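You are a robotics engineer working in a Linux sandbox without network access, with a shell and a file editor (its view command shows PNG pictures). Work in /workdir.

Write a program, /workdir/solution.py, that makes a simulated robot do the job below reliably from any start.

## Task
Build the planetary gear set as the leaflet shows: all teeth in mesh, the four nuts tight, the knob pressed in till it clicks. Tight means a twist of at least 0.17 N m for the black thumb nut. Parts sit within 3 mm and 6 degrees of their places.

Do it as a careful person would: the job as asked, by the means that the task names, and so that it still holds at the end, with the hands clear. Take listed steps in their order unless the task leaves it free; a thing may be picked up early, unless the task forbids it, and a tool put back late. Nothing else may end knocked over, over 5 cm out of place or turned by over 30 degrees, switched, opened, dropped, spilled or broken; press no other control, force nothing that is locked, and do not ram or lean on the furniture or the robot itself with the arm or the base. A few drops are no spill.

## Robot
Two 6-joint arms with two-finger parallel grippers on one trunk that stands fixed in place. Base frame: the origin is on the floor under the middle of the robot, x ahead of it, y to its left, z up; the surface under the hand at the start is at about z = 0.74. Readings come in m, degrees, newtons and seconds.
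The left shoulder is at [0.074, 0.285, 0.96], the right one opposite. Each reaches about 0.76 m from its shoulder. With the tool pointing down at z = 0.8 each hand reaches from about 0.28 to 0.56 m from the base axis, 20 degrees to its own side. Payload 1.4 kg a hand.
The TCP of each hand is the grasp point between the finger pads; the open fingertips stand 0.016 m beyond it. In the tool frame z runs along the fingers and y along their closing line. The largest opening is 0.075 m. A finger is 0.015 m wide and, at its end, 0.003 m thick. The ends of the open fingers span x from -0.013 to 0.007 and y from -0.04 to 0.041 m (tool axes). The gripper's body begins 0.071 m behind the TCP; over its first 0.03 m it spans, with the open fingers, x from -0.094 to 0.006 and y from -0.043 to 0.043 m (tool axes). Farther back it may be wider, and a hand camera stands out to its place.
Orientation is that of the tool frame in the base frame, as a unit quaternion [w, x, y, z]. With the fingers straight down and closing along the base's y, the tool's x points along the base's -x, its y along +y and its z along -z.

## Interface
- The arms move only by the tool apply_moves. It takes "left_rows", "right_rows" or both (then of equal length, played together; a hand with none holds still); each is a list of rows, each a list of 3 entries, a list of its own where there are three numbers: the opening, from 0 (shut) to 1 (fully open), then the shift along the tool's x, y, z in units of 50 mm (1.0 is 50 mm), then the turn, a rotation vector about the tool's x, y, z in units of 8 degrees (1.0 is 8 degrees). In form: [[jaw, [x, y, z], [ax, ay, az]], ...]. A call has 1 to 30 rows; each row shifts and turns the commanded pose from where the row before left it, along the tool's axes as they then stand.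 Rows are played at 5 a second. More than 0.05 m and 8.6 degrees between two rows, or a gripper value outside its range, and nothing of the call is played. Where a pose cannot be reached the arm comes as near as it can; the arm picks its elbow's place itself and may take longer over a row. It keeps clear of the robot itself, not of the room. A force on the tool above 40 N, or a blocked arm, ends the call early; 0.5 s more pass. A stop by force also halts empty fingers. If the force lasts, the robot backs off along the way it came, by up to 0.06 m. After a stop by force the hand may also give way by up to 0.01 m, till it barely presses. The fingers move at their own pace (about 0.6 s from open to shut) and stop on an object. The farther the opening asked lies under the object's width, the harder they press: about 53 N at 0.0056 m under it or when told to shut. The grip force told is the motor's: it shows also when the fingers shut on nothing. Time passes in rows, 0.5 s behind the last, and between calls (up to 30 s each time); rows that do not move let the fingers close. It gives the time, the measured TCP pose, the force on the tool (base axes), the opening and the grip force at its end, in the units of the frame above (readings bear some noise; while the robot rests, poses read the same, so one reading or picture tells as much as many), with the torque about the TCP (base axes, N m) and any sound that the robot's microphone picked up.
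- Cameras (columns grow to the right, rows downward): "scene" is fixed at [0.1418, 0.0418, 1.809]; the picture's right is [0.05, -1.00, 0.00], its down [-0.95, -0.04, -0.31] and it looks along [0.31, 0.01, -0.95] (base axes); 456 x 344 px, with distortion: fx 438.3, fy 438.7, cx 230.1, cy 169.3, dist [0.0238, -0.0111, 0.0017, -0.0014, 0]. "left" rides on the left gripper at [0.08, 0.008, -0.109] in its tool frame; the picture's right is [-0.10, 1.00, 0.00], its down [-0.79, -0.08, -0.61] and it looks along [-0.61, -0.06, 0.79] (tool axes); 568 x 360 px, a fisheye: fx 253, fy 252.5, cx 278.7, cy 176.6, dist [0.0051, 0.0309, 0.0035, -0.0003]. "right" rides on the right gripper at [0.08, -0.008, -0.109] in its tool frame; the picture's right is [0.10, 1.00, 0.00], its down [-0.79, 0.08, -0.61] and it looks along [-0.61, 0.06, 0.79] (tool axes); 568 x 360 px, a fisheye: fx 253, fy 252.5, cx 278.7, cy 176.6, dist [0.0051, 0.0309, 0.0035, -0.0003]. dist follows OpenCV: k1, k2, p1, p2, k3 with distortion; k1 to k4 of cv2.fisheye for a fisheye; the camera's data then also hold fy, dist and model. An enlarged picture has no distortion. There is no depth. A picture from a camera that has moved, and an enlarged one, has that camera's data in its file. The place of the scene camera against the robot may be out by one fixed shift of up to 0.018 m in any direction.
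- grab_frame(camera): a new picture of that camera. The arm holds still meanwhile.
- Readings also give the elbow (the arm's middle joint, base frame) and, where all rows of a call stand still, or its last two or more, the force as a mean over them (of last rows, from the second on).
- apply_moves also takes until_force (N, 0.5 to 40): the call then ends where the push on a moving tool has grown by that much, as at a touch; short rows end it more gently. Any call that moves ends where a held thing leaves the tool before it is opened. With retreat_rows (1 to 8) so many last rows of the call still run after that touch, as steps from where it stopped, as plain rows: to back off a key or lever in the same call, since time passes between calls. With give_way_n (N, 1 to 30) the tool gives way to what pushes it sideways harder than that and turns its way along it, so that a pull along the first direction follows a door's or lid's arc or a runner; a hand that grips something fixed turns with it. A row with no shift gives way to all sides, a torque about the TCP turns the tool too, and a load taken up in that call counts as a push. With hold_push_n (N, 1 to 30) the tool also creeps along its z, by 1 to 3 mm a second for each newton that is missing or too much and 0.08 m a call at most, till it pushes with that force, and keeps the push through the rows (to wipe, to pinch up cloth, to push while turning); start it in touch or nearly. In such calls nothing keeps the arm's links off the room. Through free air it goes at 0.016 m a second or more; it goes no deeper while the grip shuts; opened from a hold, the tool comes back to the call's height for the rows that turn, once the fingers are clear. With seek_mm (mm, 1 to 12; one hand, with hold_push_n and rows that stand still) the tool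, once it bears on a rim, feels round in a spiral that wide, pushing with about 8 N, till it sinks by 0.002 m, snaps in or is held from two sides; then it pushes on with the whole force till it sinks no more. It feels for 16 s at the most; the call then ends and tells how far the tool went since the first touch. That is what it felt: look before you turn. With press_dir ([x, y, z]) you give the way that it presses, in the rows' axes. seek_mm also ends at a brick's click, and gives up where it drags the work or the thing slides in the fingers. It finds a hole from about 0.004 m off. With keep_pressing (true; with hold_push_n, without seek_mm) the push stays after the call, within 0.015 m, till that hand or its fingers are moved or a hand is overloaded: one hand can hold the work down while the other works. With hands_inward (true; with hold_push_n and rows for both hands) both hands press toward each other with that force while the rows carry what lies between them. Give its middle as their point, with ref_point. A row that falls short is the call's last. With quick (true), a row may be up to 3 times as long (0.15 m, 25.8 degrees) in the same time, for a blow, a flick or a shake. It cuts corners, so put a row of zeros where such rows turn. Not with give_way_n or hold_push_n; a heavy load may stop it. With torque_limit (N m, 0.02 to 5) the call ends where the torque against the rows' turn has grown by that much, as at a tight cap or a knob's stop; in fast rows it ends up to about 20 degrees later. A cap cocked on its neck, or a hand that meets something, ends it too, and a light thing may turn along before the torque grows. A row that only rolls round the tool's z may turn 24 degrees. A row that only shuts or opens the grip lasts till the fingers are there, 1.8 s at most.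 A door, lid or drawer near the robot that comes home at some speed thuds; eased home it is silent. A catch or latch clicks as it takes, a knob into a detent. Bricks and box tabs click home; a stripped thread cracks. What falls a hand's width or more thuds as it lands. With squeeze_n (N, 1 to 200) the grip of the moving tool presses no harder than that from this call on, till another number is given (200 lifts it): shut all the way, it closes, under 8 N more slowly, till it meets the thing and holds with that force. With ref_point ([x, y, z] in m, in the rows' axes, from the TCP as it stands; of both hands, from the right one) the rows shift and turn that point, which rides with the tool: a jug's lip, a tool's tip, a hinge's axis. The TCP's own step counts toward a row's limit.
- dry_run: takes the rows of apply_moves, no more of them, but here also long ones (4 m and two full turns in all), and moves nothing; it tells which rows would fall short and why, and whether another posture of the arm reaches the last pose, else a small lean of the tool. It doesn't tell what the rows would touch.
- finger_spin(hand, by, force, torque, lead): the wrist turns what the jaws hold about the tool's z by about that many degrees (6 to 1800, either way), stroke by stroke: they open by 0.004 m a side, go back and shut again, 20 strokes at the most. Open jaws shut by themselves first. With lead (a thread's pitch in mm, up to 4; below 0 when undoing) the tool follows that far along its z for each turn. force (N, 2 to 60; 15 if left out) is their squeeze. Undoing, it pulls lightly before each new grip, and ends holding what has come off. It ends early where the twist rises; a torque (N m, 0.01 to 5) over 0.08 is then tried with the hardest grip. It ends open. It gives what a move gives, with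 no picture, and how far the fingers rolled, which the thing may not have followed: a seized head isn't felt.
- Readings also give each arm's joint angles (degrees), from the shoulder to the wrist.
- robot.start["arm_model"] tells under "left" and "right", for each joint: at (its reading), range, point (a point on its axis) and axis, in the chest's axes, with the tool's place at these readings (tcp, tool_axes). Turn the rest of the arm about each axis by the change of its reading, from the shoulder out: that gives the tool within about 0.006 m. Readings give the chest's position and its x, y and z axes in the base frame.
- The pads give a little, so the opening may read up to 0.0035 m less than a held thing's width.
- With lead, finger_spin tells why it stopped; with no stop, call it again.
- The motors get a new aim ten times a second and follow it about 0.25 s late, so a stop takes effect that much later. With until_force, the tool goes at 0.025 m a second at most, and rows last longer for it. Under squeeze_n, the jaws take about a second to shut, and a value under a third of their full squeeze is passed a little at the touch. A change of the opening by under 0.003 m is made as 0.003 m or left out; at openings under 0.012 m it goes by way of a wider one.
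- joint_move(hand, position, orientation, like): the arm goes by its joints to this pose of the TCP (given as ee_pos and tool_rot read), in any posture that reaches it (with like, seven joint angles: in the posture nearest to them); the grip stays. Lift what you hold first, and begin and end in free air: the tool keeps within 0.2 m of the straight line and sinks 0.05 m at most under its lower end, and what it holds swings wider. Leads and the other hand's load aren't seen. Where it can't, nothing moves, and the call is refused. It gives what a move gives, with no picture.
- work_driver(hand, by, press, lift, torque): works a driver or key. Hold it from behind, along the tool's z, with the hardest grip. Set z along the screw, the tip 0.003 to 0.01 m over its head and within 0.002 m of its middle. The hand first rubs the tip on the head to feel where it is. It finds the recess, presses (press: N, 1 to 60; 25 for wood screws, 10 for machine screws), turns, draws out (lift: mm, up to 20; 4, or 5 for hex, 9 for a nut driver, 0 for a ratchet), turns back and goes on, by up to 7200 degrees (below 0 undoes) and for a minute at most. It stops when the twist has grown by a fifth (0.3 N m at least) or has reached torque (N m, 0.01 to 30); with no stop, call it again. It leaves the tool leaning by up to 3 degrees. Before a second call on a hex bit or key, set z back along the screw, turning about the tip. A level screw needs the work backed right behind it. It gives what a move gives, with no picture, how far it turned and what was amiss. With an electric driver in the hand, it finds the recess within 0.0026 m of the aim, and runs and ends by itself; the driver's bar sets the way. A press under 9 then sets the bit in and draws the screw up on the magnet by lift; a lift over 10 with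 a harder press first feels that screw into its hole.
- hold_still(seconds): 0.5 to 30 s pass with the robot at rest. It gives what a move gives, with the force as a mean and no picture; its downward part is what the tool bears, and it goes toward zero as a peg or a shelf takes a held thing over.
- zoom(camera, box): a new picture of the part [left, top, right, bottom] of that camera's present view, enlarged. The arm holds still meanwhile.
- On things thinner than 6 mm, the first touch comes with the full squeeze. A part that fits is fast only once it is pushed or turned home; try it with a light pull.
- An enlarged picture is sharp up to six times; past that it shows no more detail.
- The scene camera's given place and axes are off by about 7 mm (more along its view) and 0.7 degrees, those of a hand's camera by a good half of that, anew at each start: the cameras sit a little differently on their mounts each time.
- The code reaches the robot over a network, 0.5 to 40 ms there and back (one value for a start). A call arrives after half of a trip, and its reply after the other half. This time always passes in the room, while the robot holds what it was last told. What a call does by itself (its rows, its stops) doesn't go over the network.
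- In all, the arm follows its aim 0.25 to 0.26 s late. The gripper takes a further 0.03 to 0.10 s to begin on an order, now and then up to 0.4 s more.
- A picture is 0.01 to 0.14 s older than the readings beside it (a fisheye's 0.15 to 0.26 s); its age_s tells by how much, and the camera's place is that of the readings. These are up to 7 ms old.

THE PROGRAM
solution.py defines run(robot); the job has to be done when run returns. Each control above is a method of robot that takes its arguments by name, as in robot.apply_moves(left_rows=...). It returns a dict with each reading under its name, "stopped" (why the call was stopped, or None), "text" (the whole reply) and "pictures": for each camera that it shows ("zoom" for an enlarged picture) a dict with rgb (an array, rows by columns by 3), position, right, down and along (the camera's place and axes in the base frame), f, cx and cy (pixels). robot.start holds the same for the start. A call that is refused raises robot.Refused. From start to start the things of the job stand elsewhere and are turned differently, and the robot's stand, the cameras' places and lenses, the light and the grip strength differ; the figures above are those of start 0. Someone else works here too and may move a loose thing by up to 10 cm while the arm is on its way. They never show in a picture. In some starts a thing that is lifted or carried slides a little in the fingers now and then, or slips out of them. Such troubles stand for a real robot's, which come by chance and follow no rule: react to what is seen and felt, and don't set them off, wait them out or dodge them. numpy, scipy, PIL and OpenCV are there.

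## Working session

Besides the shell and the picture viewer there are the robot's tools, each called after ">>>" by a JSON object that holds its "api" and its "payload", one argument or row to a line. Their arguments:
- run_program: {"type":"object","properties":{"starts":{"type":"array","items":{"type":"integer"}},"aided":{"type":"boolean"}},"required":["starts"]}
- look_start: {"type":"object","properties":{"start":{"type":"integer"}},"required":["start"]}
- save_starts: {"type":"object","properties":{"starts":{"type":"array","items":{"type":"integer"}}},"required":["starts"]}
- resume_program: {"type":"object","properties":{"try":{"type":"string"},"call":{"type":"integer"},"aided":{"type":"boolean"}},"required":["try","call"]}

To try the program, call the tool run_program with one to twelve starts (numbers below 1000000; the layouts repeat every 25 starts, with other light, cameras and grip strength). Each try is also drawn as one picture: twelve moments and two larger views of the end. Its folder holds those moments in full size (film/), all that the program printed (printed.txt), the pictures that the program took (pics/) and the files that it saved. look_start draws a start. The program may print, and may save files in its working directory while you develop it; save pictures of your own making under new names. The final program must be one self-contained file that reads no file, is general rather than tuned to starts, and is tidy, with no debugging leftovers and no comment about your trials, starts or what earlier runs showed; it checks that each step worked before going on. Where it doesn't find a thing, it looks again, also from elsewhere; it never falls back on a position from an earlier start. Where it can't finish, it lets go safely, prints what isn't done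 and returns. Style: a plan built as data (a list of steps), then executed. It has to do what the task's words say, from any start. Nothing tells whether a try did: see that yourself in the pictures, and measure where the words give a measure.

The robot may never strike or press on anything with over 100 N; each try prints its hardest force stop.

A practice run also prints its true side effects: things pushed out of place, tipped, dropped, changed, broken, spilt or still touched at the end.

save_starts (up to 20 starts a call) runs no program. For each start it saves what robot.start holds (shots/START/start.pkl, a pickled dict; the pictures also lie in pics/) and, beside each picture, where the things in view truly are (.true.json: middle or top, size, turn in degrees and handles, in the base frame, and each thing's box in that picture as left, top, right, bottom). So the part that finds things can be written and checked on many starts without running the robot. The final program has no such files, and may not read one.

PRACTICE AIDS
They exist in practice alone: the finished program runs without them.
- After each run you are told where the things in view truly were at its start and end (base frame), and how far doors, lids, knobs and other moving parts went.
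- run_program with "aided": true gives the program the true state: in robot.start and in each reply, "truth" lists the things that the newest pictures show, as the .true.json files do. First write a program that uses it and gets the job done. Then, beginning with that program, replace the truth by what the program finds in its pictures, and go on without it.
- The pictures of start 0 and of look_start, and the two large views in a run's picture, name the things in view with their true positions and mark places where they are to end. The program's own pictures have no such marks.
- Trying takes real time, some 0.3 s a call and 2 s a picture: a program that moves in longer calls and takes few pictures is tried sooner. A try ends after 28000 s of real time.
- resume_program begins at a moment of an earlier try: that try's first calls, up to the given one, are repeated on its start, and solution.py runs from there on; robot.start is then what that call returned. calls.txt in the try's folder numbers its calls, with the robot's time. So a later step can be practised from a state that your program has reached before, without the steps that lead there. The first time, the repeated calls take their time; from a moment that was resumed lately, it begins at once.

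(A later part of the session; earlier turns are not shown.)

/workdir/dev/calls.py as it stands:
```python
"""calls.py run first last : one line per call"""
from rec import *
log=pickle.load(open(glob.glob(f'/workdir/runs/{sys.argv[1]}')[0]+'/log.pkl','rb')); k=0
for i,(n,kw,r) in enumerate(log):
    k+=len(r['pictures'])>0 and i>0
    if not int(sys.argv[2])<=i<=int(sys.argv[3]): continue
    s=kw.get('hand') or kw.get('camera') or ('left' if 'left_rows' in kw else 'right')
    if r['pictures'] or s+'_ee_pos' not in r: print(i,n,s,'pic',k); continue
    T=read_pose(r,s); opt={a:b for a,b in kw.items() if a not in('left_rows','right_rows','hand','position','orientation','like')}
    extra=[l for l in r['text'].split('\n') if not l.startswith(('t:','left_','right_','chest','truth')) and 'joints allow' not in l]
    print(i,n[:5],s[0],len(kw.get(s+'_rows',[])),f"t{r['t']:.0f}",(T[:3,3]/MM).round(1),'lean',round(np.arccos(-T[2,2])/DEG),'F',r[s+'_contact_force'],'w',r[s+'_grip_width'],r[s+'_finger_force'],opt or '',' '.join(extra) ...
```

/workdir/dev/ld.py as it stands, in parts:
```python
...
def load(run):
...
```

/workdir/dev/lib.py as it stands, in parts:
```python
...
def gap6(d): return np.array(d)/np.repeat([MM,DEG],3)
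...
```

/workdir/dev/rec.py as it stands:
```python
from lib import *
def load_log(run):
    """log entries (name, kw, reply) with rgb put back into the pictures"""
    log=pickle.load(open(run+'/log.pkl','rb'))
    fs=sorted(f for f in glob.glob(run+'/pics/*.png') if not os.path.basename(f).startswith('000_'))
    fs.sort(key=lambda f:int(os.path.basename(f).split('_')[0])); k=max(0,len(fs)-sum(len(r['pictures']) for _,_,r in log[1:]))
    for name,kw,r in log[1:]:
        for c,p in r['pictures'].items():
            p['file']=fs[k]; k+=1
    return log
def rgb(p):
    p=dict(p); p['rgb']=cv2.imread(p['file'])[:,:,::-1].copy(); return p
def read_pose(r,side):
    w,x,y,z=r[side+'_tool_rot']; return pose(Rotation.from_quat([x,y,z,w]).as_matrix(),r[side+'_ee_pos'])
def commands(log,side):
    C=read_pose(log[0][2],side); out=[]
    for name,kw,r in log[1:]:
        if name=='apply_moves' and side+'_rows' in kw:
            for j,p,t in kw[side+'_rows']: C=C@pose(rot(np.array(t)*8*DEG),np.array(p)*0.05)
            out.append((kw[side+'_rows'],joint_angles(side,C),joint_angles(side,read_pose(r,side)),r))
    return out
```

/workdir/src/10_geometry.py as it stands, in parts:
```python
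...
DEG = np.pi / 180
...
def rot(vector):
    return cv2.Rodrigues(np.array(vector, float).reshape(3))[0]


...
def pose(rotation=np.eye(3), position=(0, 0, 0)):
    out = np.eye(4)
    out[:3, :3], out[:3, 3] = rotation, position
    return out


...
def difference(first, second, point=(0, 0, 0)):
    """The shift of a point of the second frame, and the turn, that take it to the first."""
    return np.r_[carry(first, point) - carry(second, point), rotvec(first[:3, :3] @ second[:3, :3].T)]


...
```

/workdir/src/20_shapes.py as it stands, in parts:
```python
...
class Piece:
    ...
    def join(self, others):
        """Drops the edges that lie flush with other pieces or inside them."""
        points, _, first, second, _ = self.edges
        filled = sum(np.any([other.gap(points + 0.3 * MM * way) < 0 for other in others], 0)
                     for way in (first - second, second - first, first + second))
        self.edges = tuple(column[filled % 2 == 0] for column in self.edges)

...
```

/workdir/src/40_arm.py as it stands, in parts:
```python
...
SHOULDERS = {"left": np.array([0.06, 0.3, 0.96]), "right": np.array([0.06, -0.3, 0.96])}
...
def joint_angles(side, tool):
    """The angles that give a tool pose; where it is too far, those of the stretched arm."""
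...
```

```bash
cd /workdir && cat src/30_vision.py; cat dev/harness.py; cat dev/joints.py dev/show.py; ls runs | tail -20
```

```text
# ---------------------------------------------------------------- pictures and model fitting

CHROMA = {"blue": (0.15, 0.28, 0.57), "orange": (0.62, 0.27, 0.11), "yellow": (0.54, 0.42, 0.04),
          "brass": (0.48, 0.36, 0.16), "green": (0.21, 0.52, 0.27), "red": (0.68, 0.17, 0.15),
          "sky": (0.264, 0.337, 0.399)}
RIVALS = {"red": ("orange",), "orange": ("red", "brass"), "brass": ("orange",)}
MOST_TILT = {RING: 30 * DEG, BRIDGE: 30 * DEG, BUSHING: 90 * DEG, PLANET: np.pi, SUN: np.pi, NUT: np.pi, KNOB: np.pi}
SPOT_RADII = {RING: (55, 64, 75), BRIDGE: (0, 24, 54), PLANET: (0, 16, 30), SUN: (0, 16, 30), KNOB: (0, 14, 55),
              NUT: (0, 12, 20), BUSHING: (0, 6, 22)}


def likeness(rgb, colour):
    """0 to 1: how much of a part's colour there is in each pixel, whatever its brightness."""
    total = rgb.sum(-1, keepdims=True)
    chroma = (rgb - total / 3) / (total + 12)
    wanted = np.array(CHROMA[colour], np.float32) - np.float32(1 / 3)
    along = chroma @ (wanted / (wanted @ wanted))
    across = norm(chroma - along[..., None] * wanted) / norm(wanted)
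    return np.clip(along, 0, 1) * np.exp(-(across / (0.1 + 0.25 * np.clip(along, 0, 2))) ** 2)


class View:
    """A picture with its lens and its camera's pose."""

    def __init__(self, picture, frame, gains=1.0, angles=None):
        self.rgb, self.frame, self.angles = (picture["rgb"] * gains).astype(np.float32), frame, angles
        self.focal = np.array([picture["f"], picture.get("fy", picture["f"])])
        self.centre = np.array([picture["cx"], picture["cy"]])
        self.bend = np.array(picture["dist"]) if picture.get("model") == "fisheye" else None
        self.blurs = {}
        self.number = picture.get("number")  #dev

    @property
    def eye(self):
        return self.frame[:3, 3]

    def stretch(self, angle):
        return angle * (1 + np.polyval(np.r_[self.bend[::-1], 0], angle ** 2))

    def project(self, points):
        local = (np.asarray(points) - self.eye) @ self.frame[:3, :3]
        if self.bend is None:
            return self.centre + self.focal * local[..., :2] / np.maximum(local[..., 2:], 1e-4)
        radius = norm(local[..., :2])[..., None] + 1e-12
        angle = np.minimum(np.arctan2(radius, local[..., 2:]), 1.6)
        return self.centre + self.focal * local[..., :2] / radius * self.stretch(angle)

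    def rays(self, pixels):
        plane = (np.asarray(pixels, float) - self.centre) / self.focal
        radius = norm(plane)[..., None] + 1e-12
        angles = np.linspace(0, 1.6, 400)
        angle = np.arctan(radius) if self.bend is None else np.interp(radius, self.stretch(angles), angles)
        return np.concatenate([plane / radius * np.sin(angle), np.cos(angle)], -1) @ self.frame[:3, :3].T

    def on_level(self, pixels, height):
        rays = self.rays(pixels)
        return self.eye + rays * ((height - self.eye[2]) / np.minimum(rays[..., 2:], -0.02))

    def covers(self, pixels, margin=2):
        return ((pixels >= margin) & (pixels < np.array(self.rgb.shape[1::-1]) - 1 - margin)).all(-1)

    def sample(self, pixels, blur):
        if blur not in self.blurs:
            self.blurs[blur] = cv2.GaussianBlur(self.rgb, (0, 0), blur)
        grid = np.asarray(pixels, np.float32)
        return cv2.remap(self.blurs[blur], grid[..., 0], grid[..., 1], cv2.INTER_LINEAR, borderMode=cv2.BORDER_REPLICATE)


def first_hits(eye, rays, things):
    """The distance along each ray to the nearest of the things, and the colour there."""
    distance, colour = np.full(len(rays), np.inf), np.full(len(rays), "none", "U8")
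    for shape, frame in things:
        local_eye, local_rays = carry(inverse(frame), eye), rays @ frame[:3, :3]
        for piece in shape.pieces:
            found = piece.hit(local_eye, local_rays)
            colour[found < distance] = piece.colour
            distance = np.minimum(distance, found)
    return distance, colour


def visible_edges(view, shape, frame, others, limit=1400):
    """Edge points of a model that the camera sees, with their direction and the colours on both sides."""
    members, found = [(shape, np.eye(4)), *shape.riders], []
    for member, place in members:
        eye = carry(inverse(frame @ place), view.eye)
        for piece in filter(lambda piece: piece.edges, member.pieces):
            points, tangents, first, second, lengths = piece.edges
            sight = unit(points - eye)
            a, b = (first * sight).sum(1) < 0, (second * sight).sum(1) < 0
            outline = a != b
            keep = outline | (a & b & ((first * second).sum(1) < 0.8))
            side = np.cross(tangents[keep], sight[keep])
            outward = unit(side) * np.where(((first + second)[keep] * side).sum(1) < 0, -1, 1)[:, None]
            found.append((carry(place, points[keep]), outward @ place[:3, :3].T, outline[keep], lengths[keep] * norm(side),
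                          np.full(keep.sum(), piece.colour, "U8")))
    points, outward, outline, lengths, colour = (np.concatenate(column) for column in zip(*found))
    some, limit = np.flatnonzero(view.covers(view.project(carry(frame, points)), 4)), limit + 150 * len(shape.riders)
    if len(some) > limit:
        some = some[np.linspace(0, len(some) - 1, limit).astype(int)]
    sight = carry(frame, points[some] + outward[some] * outline[some, None] * 0.4 * MM) - view.eye
    distance, behind = first_hits(view.eye, unit(sight), [(member, frame @ place) for member, place in members] + list(others))
    seen = distance > norm(sight) - 1.2 * MM
    behind = np.where(outline[some], behind, colour[some])[seen]
    some = some[seen]
    return points[some], outward[some], lengths[some], colour[some], behind


class Profiles:
    """The picture's edge strength across each visible model edge."""

    def __init__(self, view, shape, frame, others, reach):
        self.view = view
        self.points, outward, lengths, colour, behind = visible_edges(view, shape, frame, others)
        self.count = len(self.points)
        if self.count < 5:
            return
        self.pixels = view.project(carry(frame, self.points))
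        across = view.project(carry(frame, self.points + outward * 0.1 * MM)) - self.pixels
        self.normals, self.scale = unit(across), norm(across) / (0.1 * MM)
        self.step = max(0.75, round(max(reach, 1.6 * MM) * np.median(self.scale) / 14 * 2) / 2)
        self.offsets = np.arange(-18, 19) * self.step
        line = self.pixels[:, None] + self.normals[:, None] * self.offsets[:, None]
        aside = self.normals[:, None, ::-1] * [1, -1] * 2 * self.step
        lines = [view.sample(line + k * aside, max(0.8, self.step * 0.8)) for k in (-1, 0, 1)]
        rgb = sum(lines) / 3
        self.slope = norm(np.roll(rgb, -1, 1) - np.roll(rgb, 1, 1))
        inner, outer = np.roll(rgb, 3, 1), np.roll(rgb, -3, 1)
        level = (inner + outer).mean(-1) / 2 + 20
        strength = np.sqrt(np.clip((self.slope - 0.7 * norm(lines[0] - lines[2])) / level, 0, 1))
        self.sure = (colour != behind) & np.isin(colour, [*CHROMA, "black", "dark", "slate"])
        for name in set(colour[self.sure]):
            rows = self.sure & (colour == name)
            if name == "black":
                drop = np.log((outer[rows].mean(-1) + 8) / (inner[rows].mean(-1) + 8)) / 0.6
                drop *= np.clip(2 * (rgb[rows].mean(-1).min(1, keepdims=True) + 12) / (inner[rows].mean(-1) + 12) - 0.5, 0, 1)
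            elif name == "slate":
                drop = np.maximum(0.6, np.log((outer[rows].mean(-1) + 8) / (inner[rows].mean(-1) + 8)) / 0.1)
                drop *= np.clip(2 - 7 * np.ptp(inner[rows], axis=-1) / (inner[rows].max(-1) + 25), 0, 1)
            elif name == "dark":
                drop = np.log((outer[rows].mean(-1) + 8) / (inner[rows].mean(-1) + 8)) / 0.3
            else:
                drop = (likeness(inner[rows], name) - likeness(outer[rows], name)) / 0.5
            strength[rows] *= np.clip(drop, 0, 1)
        peak = (self.slope >= np.roll(self.slope, 1, 1)) & (self.slope > np.roll(self.slope, -1, 1))
        peak[:, :3] = peak[:, -3:] = False
        self.strength = strength * peak * view.covers(line)
        before, after = np.roll(self.slope, 1, 1), np.roll(self.slope, -1, 1)
        self.places = self.offsets + self.step * 0.5 * (after - before) / np.maximum(2 * self.slope - before - after, 1e-6)
        self.weights = lengths / lengths.mean() * np.where(self.sure, 1.0, 0.4 if reach < 2.5 * MM else 0.03)

    def match(self, frame, width):
        """Each point's distance in pixels to the likeliest picture edge, and that edge's strength."""
        moved = ((self.view.project(carry(frame, self.points)) - self.pixels) * self.normals).sum(1)
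        gaps = self.places - moved[:, None]
        votes = self.strength * np.exp(-0.5 * (gaps / np.maximum(width * self.scale, 0.8)[:, None]) ** 2)
        best = np.arange(self.count), votes.argmax(1)
        return gaps[best], np.minimum(votes[best] / 0.35, 1)

    def jacobian(self, frame, pivot):
        world = carry(frame, self.points)
        here = self.view.project(world)
        slope = np.stack([((self.view.project(world + axis * 1e-5) - here) * self.normals).sum(1) / 1e-5 for axis in np.eye(3)], 1)
        return np.hstack([slope, np.cross(world - pivot, slope)])


@dataclass
class Fit:
    frame: np.ndarray
    score: float = 0.0
    seen: float = 0.0
    information: np.ndarray = field(default_factory=lambda: np.zeros((6, 6)))

    def merit(self):
        return self.score


def fit_shape(views, shape, guess, others=(), reaches=(4, 2, 1, 0.6), shift=20 * MM, turn=30 * DEG, prior=None):
    """Refines a part's pose until its edges lie on those of the pictures.

    reaches: how far, in mm, each pass looks for edges. shift and turn: how far the pose may stray from
    the prior, for all axes or for each. The score is the share of the outline that was matched.
    """
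    prior = guess if prior is None else prior
    stiffness = np.r_[np.ones(3) / shift, np.ones(3) / turn] ** 2
    fit = Fit(guess)
    for reach in reaches:
        sets = [Profiles(view, shape, fit.frame, others, reach * MM) for view in views]
        sets = [edges for edges in sets if edges.count >= 5]
        if not sets:
            return Fit(fit.frame)
        for width in reach * MM * np.array([0.6, 0.45, 0.3, 0.2]):
            pivot = carry(fit.frame, shape.middle)
            stray = np.r_[pivot - carry(prior, shape.middle), rotvec(fit.frame[:3, :3] @ prior[:3, :3].T)]
            fit.information, pull = np.zeros((6, 6)), -stiffness * stray
            for edges in sets:
                gaps, votes = edges.match(fit.frame, width)
                jacobian = edges.jacobian(fit.frame, pivot)
                weights = edges.weights * votes / (8 * np.maximum(width * edges.scale, 0.8) ** 2)
                fit.information += jacobian.T @ (jacobian * weights[:, None])
                pull += jacobian.T @ (weights * gaps)
            step = np.linalg.solve(fit.information + np.diag(stiffness), pull)
            fit.frame = shifted(turned(fit.frame, rot(step[3:]), pivot), step[:3])
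    votes = np.concatenate([edges.match(fit.frame, 0.2 * MM)[1] for edges in sets])
    weights = np.concatenate([edges.weights * np.where(edges.sure, 1.0, 0.25) for edges in sets])
    fit.score, fit.seen = float(votes @ weights / weights.sum()), float(weights.sum())
    return fit


def fit_spins(views, shape, guess, others=(), **options):
    """The best fit out of guesses that are spread over the part's turn about its axis."""
    count = int(np.ceil(shape.period * shape.radius / min(9 * MM, shape.period * shape.radius / 3 + 1e-9))) or 1
    guesses = [guess @ pose(rz(shape.period * k / count)) for k in range(count)]
    fits = [fit_shape(views, shape, frame, others, **options) for frame in guesses]
    return max(fits, key=Fit.merit)


def attitudes(shape, most_tilt):
    """Turns of a part that cover, coarsely, all the ways it can lie."""
    spins = np.arange(0, shape.period or 1, {BRIDGE: 10, PLANET: 10, SUN: 10, NUT: 18}.get(shape, 90) * DEG)
    return [rz(way) @ ry(slant) @ rz(turn - way) for slant in np.arange(0, most_tilt + 1e-6, 15 * DEG)
            for way in np.linspace(0, 2 * np.pi, int(20 * np.sin(slant)) + 1, False) for turn in spins]


def search_shape(view, shape, near, floor, most_tilt):
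    """Poses, best first, in which a part that rests on the floor has its edges on those of the picture."""
    cell = max(0.5 * MM, shape.size / 70)
    shrink, reach = norm(near - view.eye) / view.focal[0] / cell, int((0.016 + shape.size / 8) / cell)
    rgb = cv2.resize(view.rgb, None, fx=shrink, fy=shrink, interpolation=cv2.INTER_AREA)

    def directions(image, faint, power):
        """The way in which the image falls off, as a complex number; squared, it has no sign."""
        slope = -(cv2.Sobel(np.float32(image), -1, 1, 0) + 1j * cv2.Sobel(np.float32(image), -1, 0, 1))
        way = (slope / (np.abs(slope) + 1e-9)) ** power * np.abs(slope) / (np.abs(slope) + faint)
        return np.pad(cv2.GaussianBlur(np.dstack([way.real, way.imag]), (0, 0), 1), ((300, 300), (300, 300), (0, 0)))

    light = np.log(rgb.mean(-1) + 8)
    fields = {piece.colour: directions(likeness(rgb, piece.colour) if piece.colour in CHROMA else -light, 0.6, 1) for piece in shape.pieces}
    fields["any"], found = directions(light, 0.25, 2), []
    for rotation in attitudes(shape, most_tilt):
        middle = view.on_level(view.project(near), floor - ((shape.points - shape.middle) @ rotation[2]).min())
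        frame = pose(rotation, middle - rotation @ shape.middle)
        points, outward, lengths, colour, behind = visible_edges(view, shape, frame, (), 400)
        if len(points) < 20:
            continue
        pixels = view.project(carry(frame, points))
        ways = unit(view.project(carry(frame, points + outward * 0.1 * MM)) - pixels) @ [1, 1j]
        cells = ((pixels + 0.5) * shrink).astype(int)
        (left, top), (right, bottom), votes, total = cells.min(0), cells.max(0) + 1, 0, 0
        for name, picture in fields.items():
            marks = ways ** 2 * lengths * 0.5 if name == "any" else ways * lengths * ((colour == name) & (behind != name))
            stamp = np.zeros((bottom - top, right - left, 2), np.float32)
            np.add.at(stamp, (cells[:, 1] - top, cells[:, 0] - left), np.c_[marks.real, marks.imag])
            window = picture[300 + top - reach:300 + bottom + reach, 300 + left - reach:300 + right + reach]
            votes, total = votes + cv2.matchTemplate(window, stamp, cv2.TM_CCORR), total + np.abs(marks).sum()
        move = np.array(np.unravel_index(votes.argmax(), votes.shape)[::-1]) - reach
        found.append((votes.max() / total ** 0.6, shifted(frame, view.on_level(view.project(middle) + move / shrink, middle[2]) - middle)))
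    return [frame for _, frame in sorted(found, key=lambda entry: -entry[0])]


def resting(shape, frame, floor):
    return shifted(frame, UP * (floor - carry(frame, shape.points)[:, 2].min()))


def recognise(view, shape, near, floor, others, upright):
    """Fits, best first, of a part that lies about there: only standing, or in any way."""
    starts = []
    for frame in search_shape(view, shape, near, floor, 0 if upright else MOST_TILT[shape]):
        if len(starts) < 6 and all(angle_between(frame[:3, 2], other[:3, 2]) > 22 * DEG for other in starts):
            starts.append(frame)
    fits = []
    for start in starts:
        fit = fit_spins([view], shape, start, others, reaches=(3, 2, 1.2), shift=np.array([8, 8, 4]) * MM, turn=(3 if upright else 12) * DEG)
        fits.append(fit_shape([view], shape, fit.frame, others, (1.5, 1, 0.6), np.array([8, 8, 4]) * MM, 12 * DEG, resting(shape, fit.frame, floor)))
    return sorted(fits, key=Fit.merit, reverse=True)


def white_balance(view):
    """Gains that make the grey table in a picture neutral."""
    rgb = view.rgb[20:140, 150:420].reshape(-1, 3) + 1
    return 1 / np.median(rgb / rgb.mean(1, keepdims=True), axis=0)


class Plan:
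    """A wide picture redrawn as seen from above, for things of about the given height."""
    STEP = 1.25 * MM

    def __init__(self, view, height, fingers):
        span = np.arange(-0.3, 0.3, self.STEP)
        middle = view.eye + unit(view.frame[:3, 2] * [1, 1, 0]) * 0.12
        self.points = np.stack(np.broadcast_arrays(middle[0] + span[:, None], middle[1] + span, height), -1)
        pixels = view.project(self.points).astype(np.float32)
        hidden = np.zeros(view.rgb.shape[:2], np.uint8)
        hidden[280:] = 1
        for piece in fingers[0].pieces:
            outline = view.project(carry(fingers[1], piece.mesh.reshape(-1, 3)))
            cv2.fillConvexPoly(hidden, cv2.convexHull(outline.astype(np.int32)), 1)
        hidden = cv2.remap(cv2.dilate(hidden, np.ones((9, 9))), pixels[..., 0], pixels[..., 1], cv2.INTER_NEAREST)
        self.view, self.rgb = view, view.sample(pixels, 0.7)
        self.tint = np.ptp(self.rgb, axis=-1) / (self.rgb.max(-1) + 25)
        steep = -unit(self.points - view.eye)[..., 2] > 0.5
        self.valid = view.covers(pixels) & (hidden == 0) & steep & (norm(pixels - view.centre) < 270)

    def disc(self, radius):
        size = 2 * int(radius / self.STEP) + 1
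        return cv2.getStructuringElement(cv2.MORPH_ELLIPSE, (size, size))

    def darkness(self, radius):
        """How much darker than their surroundings the things narrower than twice the radius are."""
        light = np.log(self.rgb.max(-1) + 10)
        return cv2.morphologyEx(light, cv2.MORPH_BLACKHAT, self.disc(radius)) * self.valid

    def share(self, marks, inner, outer):
        """For each cell, the mean of the marks in the band between two radii around it."""
        size = int(outer / self.STEP) + 1
        radius = np.hypot(*np.mgrid[-size:size + 1, -size:size + 1]) * self.STEP
        stamp = ((radius >= inner) & (radius <= outer)).astype(np.float32)
        return cv2.filter2D(np.float32(marks), -1, stamp / stamp.sum(), borderType=cv2.BORDER_CONSTANT)

    def rim(self):
        """How plainly the likeliest black rim shows, and its middle."""
        lines = np.clip(self.darkness(7 * MM), 0, 0.7) * (likeness(self.rgb, "blue") < 0.2)
        votes = np.max([self.share(lines, radius - 2.5 * MM, radius + 2.5 * MM) for radius in np.array([65, 69, 73]) * MM], 0)
        return float(votes.max()), self.points[np.unravel_index(votes.argmax(), votes.shape)]

    def dark_discs(self):
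        """For each cell, how much darker a disc the size of a nut is than nearly all sides around it."""
        light = cv2.GaussianBlur(np.log(self.rgb.max(-1) + 10), (0, 0), 1)
        steps = np.round(circle(1 / self.STEP, 16)[:, None] * np.array([[8], [15], [18]]) * MM).astype(int)
        inside, near, far = np.moveaxis([[np.roll(light, step, (0, 1)) for step in ray] for ray in steps], 1, 0)
        contrast = np.sort(np.maximum(near, far) - np.maximum(inside, inside.mean(0)), 0)[2:9].mean(0)
        return np.clip(contrast / 0.6, 0, 1) * self.share(self.tint < 0.2, 0, 0.01) ** 2 * (self.share(self.valid, 0, 0.016) > 0.9)

    def spots(self, shape):
        """Where parts of this kind seem to lie on the grey table, as (votes, point)."""
        inner, outer, around = np.array(SPOT_RADII[shape]) * MM
        if shape is NUT:
            votes = self.share(self.dark_discs(), 0, 2 * MM)
        else:
            rivals = [likeness(self.rgb, other) for other in RIVALS.get(shape.colour, ())]
            own = likeness(self.rgb, shape.colour)
            marks = np.clip(2 * own - 0.4, 0, 1) * self.valid * np.all([own > rival for rival in rivals], 0)
            votes = self.share(marks, inner, outer) - 2 * self.share(marks, around, around + 5 * MM)
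        votes *= self.share((self.tint < 0.16) | ~self.valid, around, around + 0.02) > 0.5
        peaks = (votes > 0.25) & (votes == cv2.dilate(votes, np.ones((2 * int(outer / self.STEP) + 5,) * 2)))
        return list(zip(votes[peaks], self.points[peaks]))

    def shows(self, point):
        cell = np.round((point - self.points[0, 0])[:2] / self.STEP).astype(int)
        return bool((cell > 8).all() and (cell < len(self.valid) - 8).all() and self.valid[cell[0] - 8:cell[0] + 8, cell[1] - 8:cell[1] + 8].all())

    def bin_cells(self):
        """The points of the plan that the light blue bin covers."""
        marks = cv2.morphologyEx(np.uint8((likeness(self.rgb, "sky") > 0.45) & (likeness(self.rgb, "blue") < 0.45) & self.valid),
                                 cv2.MORPH_OPEN, self.disc(4 * MM))
        _, labels, stats, _ = cv2.connectedComponentsWithStats(marks)
        large = np.isin(labels, np.flatnonzero(stats[1:, 4] * self.STEP ** 2 > 0.04 ** 2) + 1)
        if large.any():
            return cv2.fillConvexPoly(np.zeros_like(marks), cv2.convexHull(np.int32(np.argwhere(large)[:, ::-1])), 1) > 0
        return large


def landmarks(views):
    """Points in the room that two of the pictures agree on."""
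    sift, features, points = cv2.SIFT_create(), [], [np.zeros((0, 3))]
    for view in views:
        keys, looks = sift.detectAndCompute(np.uint8(np.clip(view.rgb.mean(-1), 0, 255)), None)
        if len(keys) > 10:
            features.append((view.eye, view.rays([key.pt for key in keys]), looks))
    for (eye, rays, looks), (other_eye, other_rays, other_looks) in combinations(features, 2):
        pairs = [(a.queryIdx, a.trainIdx) for a, b in cv2.BFMatcher().knnMatch(looks, other_looks, 2) if a.distance < 0.75 * b.distance]
        first, second = rays[[a for a, _ in pairs]], other_rays[[b for _, b in pairs]]
        across = np.cross(first, second)
        depth = (np.cross(other_eye - eye, second) * across).sum(1) / (norm(across) ** 2 + 1e-12)
        good = (np.abs(unit(across) @ (other_eye - eye)) < 5 * MM) & (norm(across) > 0.2) & (depth > 0.1)
        points.append((eye + first * depth[:, None])[good])
    return np.vstack(points)




# ======== dev harness (not part of the final program)
import pickle as _pickle, time as _time, traceback as _tb, os as _os, glob as _glob, gzip as _gzip
np.set_printoptions(precision=4, suppress=True, linewidth=190)
_REC = [None]


def note(*words):
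    def show(w):
        if isinstance(w, (float, np.floating)): return f"{w:.2f}"
        if isinstance(w, np.ndarray): return "[" + " ".join(f"{x:.1f}" for x in w.ravel()) + "]"
        return str(w)
    with open("notes.txt", "a") as f: f.write(f"{len(_REC[0].log) - 1} " + " ".join(map(show, words)) + "\n")


def keep(tag, view, things, score=0.0):
    """Remembers a fit so that it can be drawn or redone offline."""
    _REC[0].fits.append((len(_REC[0].log) - 1, tag, view.number, view.frame, [(s.name, f) for s, f in things], score))


def gap6(d): return np.array(d) / np.repeat([MM, DEG], 3)


def true_parts():
    """(name, offset from the nearest spot, foot height, tilt, yaw on base) of the parts that are over the base"""
    truth = next((r["truth"] for _, _, r in reversed(_REC[0].log) if r.get("truth")), None)
    base = [t for t in truth or [] if t["name"] == "gear base"]
    if not base: return []
    centre, yaw, out = np.array(base[0]["centre"]), base[0]["yaw"] * DEG, []
    for t in truth:
        d = (np.array(t["centre"]) - centre) * [1, 1, 0]
        if t is not base[0] and norm(d) < 0.09:
            miss = min((rz(yaw) @ spot - d for spot in [CENTRE, *STUDS]), key=norm)
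            out.append((t["name"].split()[-2 if "gear" in t["name"] else -1], miss[:2] / MM, round((t["foot_top_z"][0] - TABLE) / MM), t["tilt"], round(t["yaw"] - yaw / DEG)))
    return out


def true_miss(arm, step):
    some = [t for t in true_parts() if t[0] == step.shape.name]
    if not some: return ""
    t = max(some, key=lambda t: t[2])
    return f"TRUE [{t[1][0]:.1f} {t[1][1]:.1f}] foot {t[2]} tilt {t[3]}"


def true_state():
    return " ".join(f"{n[:2]}({m[0]:.0f},{m[1]:.0f},z{z}" + (f",t{t}" if t else "") + ")" for n, m, z, t, y in true_parts())


class _Saver(_pickle.Pickler):
    def persistent_id(self, o):
        if isinstance(o, Shape): return "shape", o.name
        if isinstance(o, Step): return "step", PLAN.index(o)
        if isinstance(o, Recorder): return "robot", 0
        if isinstance(o, type) and globals().get(o.__name__) is o: return "class", o.__name__


class _Loader(_pickle.Unpickler):
    def persistent_load(self, pid):
        kind, key = pid
        return {"shape": lambda: globals()[key.upper()], "step": lambda: PLAN[key], "robot": lambda: _REC[0], "class": lambda: globals()[key]}[kind]()


def checkpoint(builder):
    for r in (builder.bench.furniture, builder.bench.unknown): r.grown = {}
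    with _gzip.open(f"state_{len(_REC[0].log) - 1}.pkl", "wb", 1) as f: _Saver(f).dump(builder)
    note("CHECKPOINT", len(builder.bench.built), "built", true_state())


def restore(run, call):
    with _gzip.open(f"/workdir/runs/{run}/state_{call}.pkl", "rb") as f: return _Loader(f).load()


class Recorder:
    def __init__(self, robot):
        self._robot, self.start, self.Refused, self.fits, self.pictures = robot, robot.start, robot.Refused, [], 0
        self.log = [("start", {}, self._strip(robot.start))]

    def _strip(self, r):
        r = dict(r)
        r["pictures"] = {c: {k: v for k, v in p.items() if k != "rgb"} for c, p in r.get("pictures", {}).items()}
        return r

    def __getattr__(self, name):
        def call(**kw):
            r = getattr(self._robot, name)(**kw)
            for p in r.get("pictures", {}).values(): p["number"] = len(self.log)
            self.log.append((name, kw, self._strip(r)))
            return r
        return call


_main = globals().get("experiment") or run


def run(robot):
    rec = _REC[0] = Recorder(robot)
    t0, c0 = _time.time(), _time.process_time()
    try:
        _main(rec)
    except BaseException:
        print(_tb.format_exc()[-1500:])
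    finally:
        _pickle.dump(rec.log, open("log.pkl", "wb")); _pickle.dump(rec.fits, open("fits.pkl", "wb"))
        print("calls", len(rec.log), "wall", round(_time.time() - t0), "cpu", round(_time.process_time() - c0))
"""joints.py run first last: commanded and read joint angles"""
from rec import *
log=pickle.load(open(glob.glob(f'/workdir/runs/{sys.argv[1]}')[0]+'/log.pkl','rb')); C={s:read_pose(log[0][2],s) for s in SHOULDERS}; prev={}
for i,(name,kw,r) in enumerate(log):
    for s in C:
        if name=='joint_move' and kw['hand']==s: w,x,y,z=kw['orientation']; C[s]=pose(Rotation.from_quat([x,y,z,w]).as_matrix(),kw['position'])
        for j,p,t in kw.get(s+'_rows',[]): C[s]=C[s]@pose(rot(np.array(t)*8*DEG),np.array(p)*0.05)
        if s+'_rows' in kw:
            c=joint_angles(s,C[s])/DEG; q=joint_angles(s,read_pose(r,s))/DEG; pc,pq=prev.get(s,(c,q)); prev[s]=c,q
            f=lambda a:' '.join(f'{x:6.2f}' for x in a)
            if int(sys.argv[2])<=i<=int(sys.argv[3]): print(i,s[0],f"{len(kw[s+'_rows']):2d}",'dc',f(c-pc),'| dq',f(q-pq),'| lag',f(c-q),'|',r[s+'_ee_pos'][2],r[s+'_grip_width'])
"""show.py run first last [regex] : notes of a run, short"""
import sys,glob,re
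run=glob.glob(f'/workdir/runs/{sys.argv[1]}')[0]; pat=sys.argv[4] if len(sys.argv)>4 else '.'
for l in open(run+'/notes.txt'):
    if int(sys.argv[2])<=int(l.split()[0])<=int(sys.argv[3]) and re.search(pat,l): print(re.sub(r' +',' ',l.rstrip()).replace('-0.0','0').replace('0.0','0')[:110 if 'CHECK' not in l and 'TROUBLE' not in l else 75])
018_start2
018_start7
019_start2
020_start2
021_start0
021_start2
022_start0
022_start2
023_start0
024_start0
025_start0
026_start0
027_start0
028_start0
029_start1
029_start10
029_start16
029_start19
029_start3
029_start5
```

```bash
cd /workdir/dev && cat > drift.py <<'EOF'
"""drift.py run [every]: Cartesian gap between the summed command and the reading"""
from rec import *
log=pickle.load(open(glob.glob(f'/workdir/runs/{sys.argv[1]}')[0]+'/log.pkl','rb')); C={s:read_pose(log[0][2],s) for s in SHOULDERS}
every=int(sys.argv[2]); side=sys.argv[3]; acc=[]
for i,(name,kw,r) in enumerate(log):
    for s in C:
        if name=='joint_move' and kw['hand']==s:
            w,x,y,z=kw['orientation']; C[s]=pose(Rotation.from_quat([x,y,z,w]).as_matrix(),kw['position'])
            if s==side: print(i,'joint_move')
        for j,p,t in kw.get(s+'_rows',[]): C[s]=C[s]@pose(rot(np.array(t)*8*DEG),np.array(p)*0.05)
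        if s+'_rows' in kw and s==side:
            c=joint_angles(s,C[s])/DEG; q=joint_angles(s,read_pose(r,s))/DEG
            if r['stopped'] or 'reach' in r['text'] or 'short' in r['text']: print(i,'STOP',r['stopped'],[l for l in r['text'].splitlines() if 'reach' in l or 'short' in l][:1])
            acc.append(np.r_[gap6(difference(C[s],read_pose(r,s))),c-q])
            if len(acc)==every: print(i,' '.join(f'{x:6.1f}' for x in np.median(acc,0))); acc=[]
EOF
python drift.py 029_start3 20 left | cut -c1-170 | head -50; python drift.py 029_start3 20 right | cut -c1-170 | head -40
```

```text
54   -0.3    0.7   -0.8    0.1    0.4   -0.2    0.1    0.2    0.3    0.1    0.1    0.2
107   -0.2    0.4   -1.5   -0.2    0.2    0.1    0.2    0.4    0.0    0.0    0.1    0.0
280    0.3    0.6    1.1   -0.0    0.0    0.2    0.1   -0.1   -0.0    0.1   -0.2   -0.0
90    1.1    0.2    0.4    0.0   -0.1    0.0    0.0    0.0   -0.4    0.2   -0.0   -0.2
138   -0.1    0.4   -4.5   -0.1    0.2    0.0    0.0    0.8   -0.4    0.1    0.1   -0.1
167    0.3    3.2   -5.8    0.1    0.6   -0.2    0.2    1.3   -1.0    0.1   -0.0    0.3
208    1.4    3.4   -4.8   -0.1    0.0   -0.0    0.3    1.3   -1.4    0.3    0.2    0.4
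248    1.4    5.9   -6.5   -0.3    0.2   -0.2    0.5    1.7   -1.7    0.4    0.4    0.8
287    1.6    5.8   -2.7   -0.0   -0.0   -0.3    0.9    1.1   -1.0   -0.1    0.3    0.9
```

```bash
cd /workdir && for s in 1 3 5 10 16 19; do echo == $s; python dev/show.py 029_start$s 0 9999 'TROUBLE' | cut -c1-70 | head -14; done
```

```text
== 1
239 TROUBLE the bushing does not go in ri(0,0,z14) bu(-0,0,z14) bu(-0,
376 TROUBLE the hand did not get to the planet ri(1,0,z14) bu(-0,0,z14
441 TROUBLE the base is not where it was ri(-1,-1,z14) bu(1,0,z14) pl(
490 TROUBLE the base is not where it was ri(-1,-1,z14) bu(1,0,z14) pl(
527 TROUBLE the base is not where it was ri(-1,-1,z14) bu(1,0,z14) pl(
611 TROUBLE the hand did not get to the bridge ri(-2,-1,z14) su(-1,-1,
639 TROUBLE the base is not where it was ri(-2,-1,z14) su(-1,-1,z14) b
639 TROUBLE no pose within reach ri(-2,-1,z14) su(-1,-1,z14) br(0,4,z6
639 TROUBLE no pose within reach ri(-2,-1,z14) su(-1,-1,z14) br(0,4,z6
639 TROUBLE no pose within reach ri(-2,-1,z14) su(-1,-1,z14) br(0,4,z6
639 TROUBLE no pose within reach ri(-2,-1,z14) su(-1,-1,z14) br(0,4,z6
639 TROUBLE no pose within reach ri(-2,-1,z14) su(-1,-1,z14) br(0,4,z6
639 TROUBLE no pose within reach ri(-2,-1,z14) su(-1,-1,z14) br(0,4,z6
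639 TROUBLE no pose within reach ri(-2,-1,z14) su(-1,-1,z14) br(0,4,z6
== 3
189 TROUBLE the bushing is not where it was ri(0,0,z14) bu(1,0,z14) bu
209 TROUBLE the bushing is not where it was ri(0,0,z14) bu(1,0,z14) bu
259 TROUBLE the bushing does not go in ri(0,0,z14) bu(1,0,z14) bu(0,-0
289 TROUBLE no pose within reach ri(0,0,z14) bu(1,0,z14) bu(1,-0,z14) 
289 TROUBLE no pose within reach ri(0,0,z14) bu(1,0,z14) bu(1,-0,z14) 
289 TROUBLE no pose within reach ri(0,0,z14) bu(1,0,z14) bu(1,-0,z14) 
289 TROUBLE no pose within reach ri(0,0,z14) bu(1,0,z14) bu(1,-0,z14) 
289 TROUBLE no pose within reach ri(0,0,z14) bu(1,0,z14) bu(1,-0,z14) 
289 TROUBLE no pose within reach ri(0,0,z14) bu(1,0,z14) bu(1,-0,z14) 
289 TROUBLE no pose within reach ri(0,0,z14) bu(1,0,z14) bu(1,-0,z14) 
289 TROUBLE no pose within reach ri(0,0,z14) bu(1,0,z14) bu(1,-0,z14) 
289 TROUBLE no pose within reach ri(0,0,z14) bu(1,0,z14) bu(1,-0,z14) 
289 TROUBLE no pose within reach ri(0,0,z14) bu(1,0,z14) bu(1,-0,z14) 
289 TROUBLE no pose within reach ri(0,0,z14) bu(1,0,z14) bu(1,-0,z14) 
== 5
183 TROUBLE the hand did not get to the bushing ri(0,0,z14) bu(-0,-0,z
254 TROUBLE the hand did not get to the bushing ri(0,0,z14) bu(0,-0,z1
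280 TROUBLE the hand did not get to the bushing ri(0,0,z14) bu(0,-0,z1
323 TROUBLE the bushing has left the fingers ri(0,0,z14) bu(0,-0,z14) 
350 TROUBLE the arm was stopped on its way ri(0,0,z14) bu(0,-0,z14) bu
353 TROUBLE the arm was stopped on its way ri(0,0,z14) bu(0,-0,z14) bu
356 TROUBLE the arm was stopped on its way ri(0,0,z14) bu(0,-0,z14) bu
359 TROUBLE the arm was stopped on its way ri(0,0,z14) bu(0,-0,z14) bu
362 TROUBLE the arm was stopped on its way ri(0,0,z14) bu(0,-0,z14) bu
365 TROUBLE the arm was stopped on its way ri(0,0,z14) bu(0,-0,z14) bu
368 TROUBLE the arm was stopped on its way ri(0,0,z14) bu(0,-0,z14) bu
371 TROUBLE the arm was stopped on its way ri(0,0,z14) bu(0,-0,z14) bu
374 TROUBLE the arm was stopped on its way ri(0,0,z14) bu(0,-0,z14) bu
377 TROUBLE the arm was stopped on its way ri(0,0,z14) bu(0,-0,z14) bu
== 10
199 TROUBLE the hand did not get to the bushing ri(0,1,z14) bu(0,1,z14
227 TROUBLE the hand did not get to the bushing ri(0,1,z14) bu(0,1,z14
379 TROUBLE the base is not where it was ri(0,0,z14) bu(-0,-1,z14) pl(
447 TROUBLE the hand did not get to the planet ri(0,0,z14) bu(-0,-1,z1
497 TROUBLE the planet could not be lined up ri(0,0,z14) bu(-0,-1,z14)
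531 TROUBLE the hand did not get to the planet ri(0,0,z14) bu(-0,-1,z1
576 TROUBLE the planet could not be lined up ri(0,0,z14) bu(-0,-1,z14)
610 TROUBLE the hand did not get to the planet ri(0,0,z14) bu(-0,-1,z1
638 TROUBLE the hand did not get to the planet ri(0,0,z14) bu(-0,-1,z1
667 TROUBLE the hand did not get to the planet ri(0,0,z14) bu(-0,-1,z1
695 TROUBLE the hand did not get to the planet ri(0,0,z14) bu(-0,-1,z1
== 16
191 TROUBLE there is no good grip on the bushing ri(0,0,z14) bu(-0,-1,
209 TROUBLE there is no good grip on the bushing ri(0,0,z14) bu(-0,-1,
227 TROUBLE there is no good grip on the bushing ri(0,0,z14) bu(-0,-1,
245 TROUBLE there is no good grip on the bushing ri(0,0,z14) bu(-0,-1,
263 TROUBLE there is no good grip on the bushing ri(0,0,z14) bu(-0,-1,
281 TROUBLE there is no good grip on the bushing ri(0,0,z14) bu(-0,-1,
299 TROUBLE there is no good grip on the bushing ri(0,0,z14) bu(-0,-1,
317 TROUBLE there is no good grip on the bushing ri(0,0,z14) bu(-0,-1,
== 19
338 TROUBLE the hand did not get to the planet ri(-1,1,z14) bu(-0,-0,z
364 TROUBLE the base is not where it was ri(-1,1,z14) bu(-0,-0,z14) pl
365 TROUBLE the arm was stopped on its way ri(-1,1,z14) bu(-0,-0,z14) 
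368 TROUBLE the arm was stopped on its way ri(-1,1,z14) bu(-0,-0,z14) 
371 TROUBLE the arm was stopped on its way ri(-1,1,z14) bu(-0,-0,z14) 
374 TROUBLE the arm was stopped on its way ri(-1,1,z14) bu(-0,-0,z14) 
377 TROUBLE the arm was stopped on its way ri(-1,1,z14) bu(-0,-0,z14) 
380 TROUBLE the arm was stopped on its way ri(-1,1,z14) bu(-0,-0,z14) 
```

```bash
cd /workdir/dev && python drift.py 029_start3 1 right | awk '$1>=84 && $1<=172' | cut -c1-60 > /tmp/a.txt; python calls.py 029_start3 84 172 | grep -v zoom | grep -v grab | cut -c1-150 | head -5; cat /tmp/a.txt; cd ..; python dev/show.py 029_start3 84 172 'STEP|sink|grip|grasp' | cut -c1-80
```

```text
85 apply l 6 t202 [383.3 488.7 934.7] lean 1 F [-1.2, -1.1, -0.4] w 0.0746 0.1  
87 apply l 6 t204 [266.9 406.4 965.7] lean 0 F [1.7, 0.8, 0.9] w 0.0746 0.1  
88 apply r 16 t208 [392.3 -59.2 932.7] lean 3 F [-1.5, -1.9, -0.1] w 0.075 0.1  
90 apply r 6 t209 [ 474.1 -102.2  936.2] lean 20 F [1.7, 0.6, 1.0] w 0.075 0.0  
92 apply r 10 t212 [ 482.5 -308.8  935.3] lean 21 F [-1.1, 0.7, -0.9] w 0.075 0.0  
88   -0.3    0.1   -2.1   -0.3    0.5   -0.1    0.0    0.7  
90    2.8   -2.9    4.3    0.0   -1.0   -0.0   -0.4   -0.6  
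92    1.6    0.1    3.9    0.2   -0.7    0.2   -0.1   -0.3  
94   -1.9   -1.7    1.8   -0.3   -0.3   -0.1   -0.2   -0.8  
96   -2.0    0.1   -0.5    0.1    0.0   -0.0   -0.2   -0.3  
115    0.7    1.1   -3.3   -0.2    0.7   -0.1    0.2    1.1 
117   -2.0    1.0   -5.4   -0.1    0.8    0.7    0.2    0.9 
119   -1.0    0.8   -5.3   -0.0    0.5    0.4    0.1    0.9 
120   -2.3    0.4   -5.4   -0.3    0.9    0.0    0.2    0.9 
121   -1.6    0.6   -4.0   -0.3    0.7    0.0    0.2    0.7 
122    4.7    0.3    8.0   -0.1   -0.9   -0.1    0.1   -0.6 
123    0.5   -1.5   -5.6   -0.8    0.4    0.4   -0.1    1.0 
126    0.6    0.2   -4.9   -0.5   -0.2   -0.2    0.1    0.8 
127   -0.4   -0.7   -5.8   -0.8    0.1   -0.4    0.1    1.0 
129   -0.3   -0.6   -7.3   -0.7    0.4    0.1    0.0    1.2 
130   -0.2   -0.2   -7.2   -0.7    0.4    0.1    0.0    1.4 
131    0.0   -0.2   -7.5   -0.7    0.3    0.1    0.0    1.4 
132    2.0    1.9    0.5    0.3   -0.2    0.2   -0.1    0.2 
133    1.9    1.8    0.6    0.3   -0.2    0.2   -0.1    0.2 
134    2.8    3.9    7.5    0.9   -0.5   -0.1   -0.1   -0.3 
135    2.4    3.9    5.2    0.8   -0.5    0.0    0.0   -0.1 
138   -1.1    0.6   -7.2    0.0    0.6   -0.5    0.1    0.8 
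140   -1.4    3.1   -8.4    0.4    0.7    0.3    0.2    1.1 
142   -1.6    3.9  -10.4    0.5    0.7    0.4    0.3    1.3 
143   -2.4    3.4  -10.6   -0.3    1.2   -0.4    0.5    1.5 
144   -2.5    2.7  -10.1   -0.1    1.2   -0.3    0.3    1.5 
145   -2.6    2.8   -8.7    0.1    1.4   -0.1    0.3    1.7 
146    4.7    1.3    8.9   -0.2   -0.8   -0.2    0.2   -0.4 
147    1.3    0.3   -6.2   -0.6    0.4   -0.3   -0.1    1.4 
150    0.5    3.0   -5.9   -0.5   -0.3   -0.3    0.4    1.2 
151    0.8    1.7   -4.9   -0.6    0.2   -0.1    0.1    1.3 
153    0.3    1.9   -6.4   -0.5    0.5   -0.4    0.1    1.5 
154   -0.0    1.7   -5.8   -0.5    0.6   -0.3    0.1    1.5 
155    0.2    1.5   -9.1   -0.5    0.7   -0.2   -0.0    1.9 
156    1.6    3.4   -0.9    0.1   -0.3   -0.1    0.2    0.6 
157    1.8    3.3   -0.8    0.1   -0.3   -0.2    0.1    0.6 
158    3.2    7.4    7.3    0.7   -0.6   -0.1    0.2    0.3 
159    3.3    6.1    5.4    0.8   -0.4   -0.2    0.1    0.2 
162    0.1    3.3   -4.4    0.1    0.8    0.2    0.4    1.4 
164    0.3    5.8   -4.1    0.2    0.6    0.3    0.6    1.1 
166   -0.3    6.1   -6.9    0.1    0.6   -0.3    0.6    1.2 
167   -0.1    5.4   -4.9    0.2    0.7   -0.4    0.5    1.2 
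168    5.6    4.7    9.8    0.1   -1.2   -0.1    0.5   -0.5 
169    1.1    2.4   -6.2   -0.9    0.3    0.3    0.2    1.9 
172    1.2    3.4   -4.8   -0.5   -0.1   -0.1    0.2    1.5 
95 STEP 0 ring
98 grasp left fit lean 00 in part 00 open 30.50
102 grip [0.8 -0.3 0.9 -0.2 -0.3 -0.3] width 13.10
107 sink 15.20 turn 0 at 14.42 [-0.9 0.5 0 0.5 -0.4] [-0.3 0.6 2.0]
113 STEP 1 bushing
116 grasp right fit lean 00 in part 00 open 28.30
121 grip [1.1 -0.5 1.9 -0.2 -0.1 0.2] width 11.10
129 sink 54.50 turn 0 at 52.72 [0.1 0.3 0.2 -0.2 -0.1] [0.2 -0.1 0.5]
130 sink 15.50 turn 0 at 30.29 [-0.3 -0.3 0.2 -0.3 -0.1] [0.5 -0.2 0.6]
131 sink 15.50 turn 0 at 13.86 [-0.6 -0.5 0.1 -0.2 0] [0.9 -0.3 1.1]
137 STEP 2 bushing
139 grasp right fit lean 00 in part 00 open 28.30
145 grip [-0.5 0.2 0.4 0.4 0.4 0.1] width 11.10
153 sink 54.50 turn 0 at 50.86 [-1.0 0 -0.1 -0.3 0.1] [0.2 0.3 0.4]
154 sink 15.50 turn 0 at 26.00 [-0.9 -0.1 -0.1 -0.5 0] [-0.9 0.2 0.7]
155 sink 15.50 turn 0 at 14.34 [-1.2 -0.1 0 -0.6 0.1] [-0.2 0.3 3.6]
161 STEP 3 bushing
163 grasp right fit lean 00 in part 00 open 28.30
167 grip [0.8 0.2 2.0 0 -0.1 -0.2] width 11.20
```

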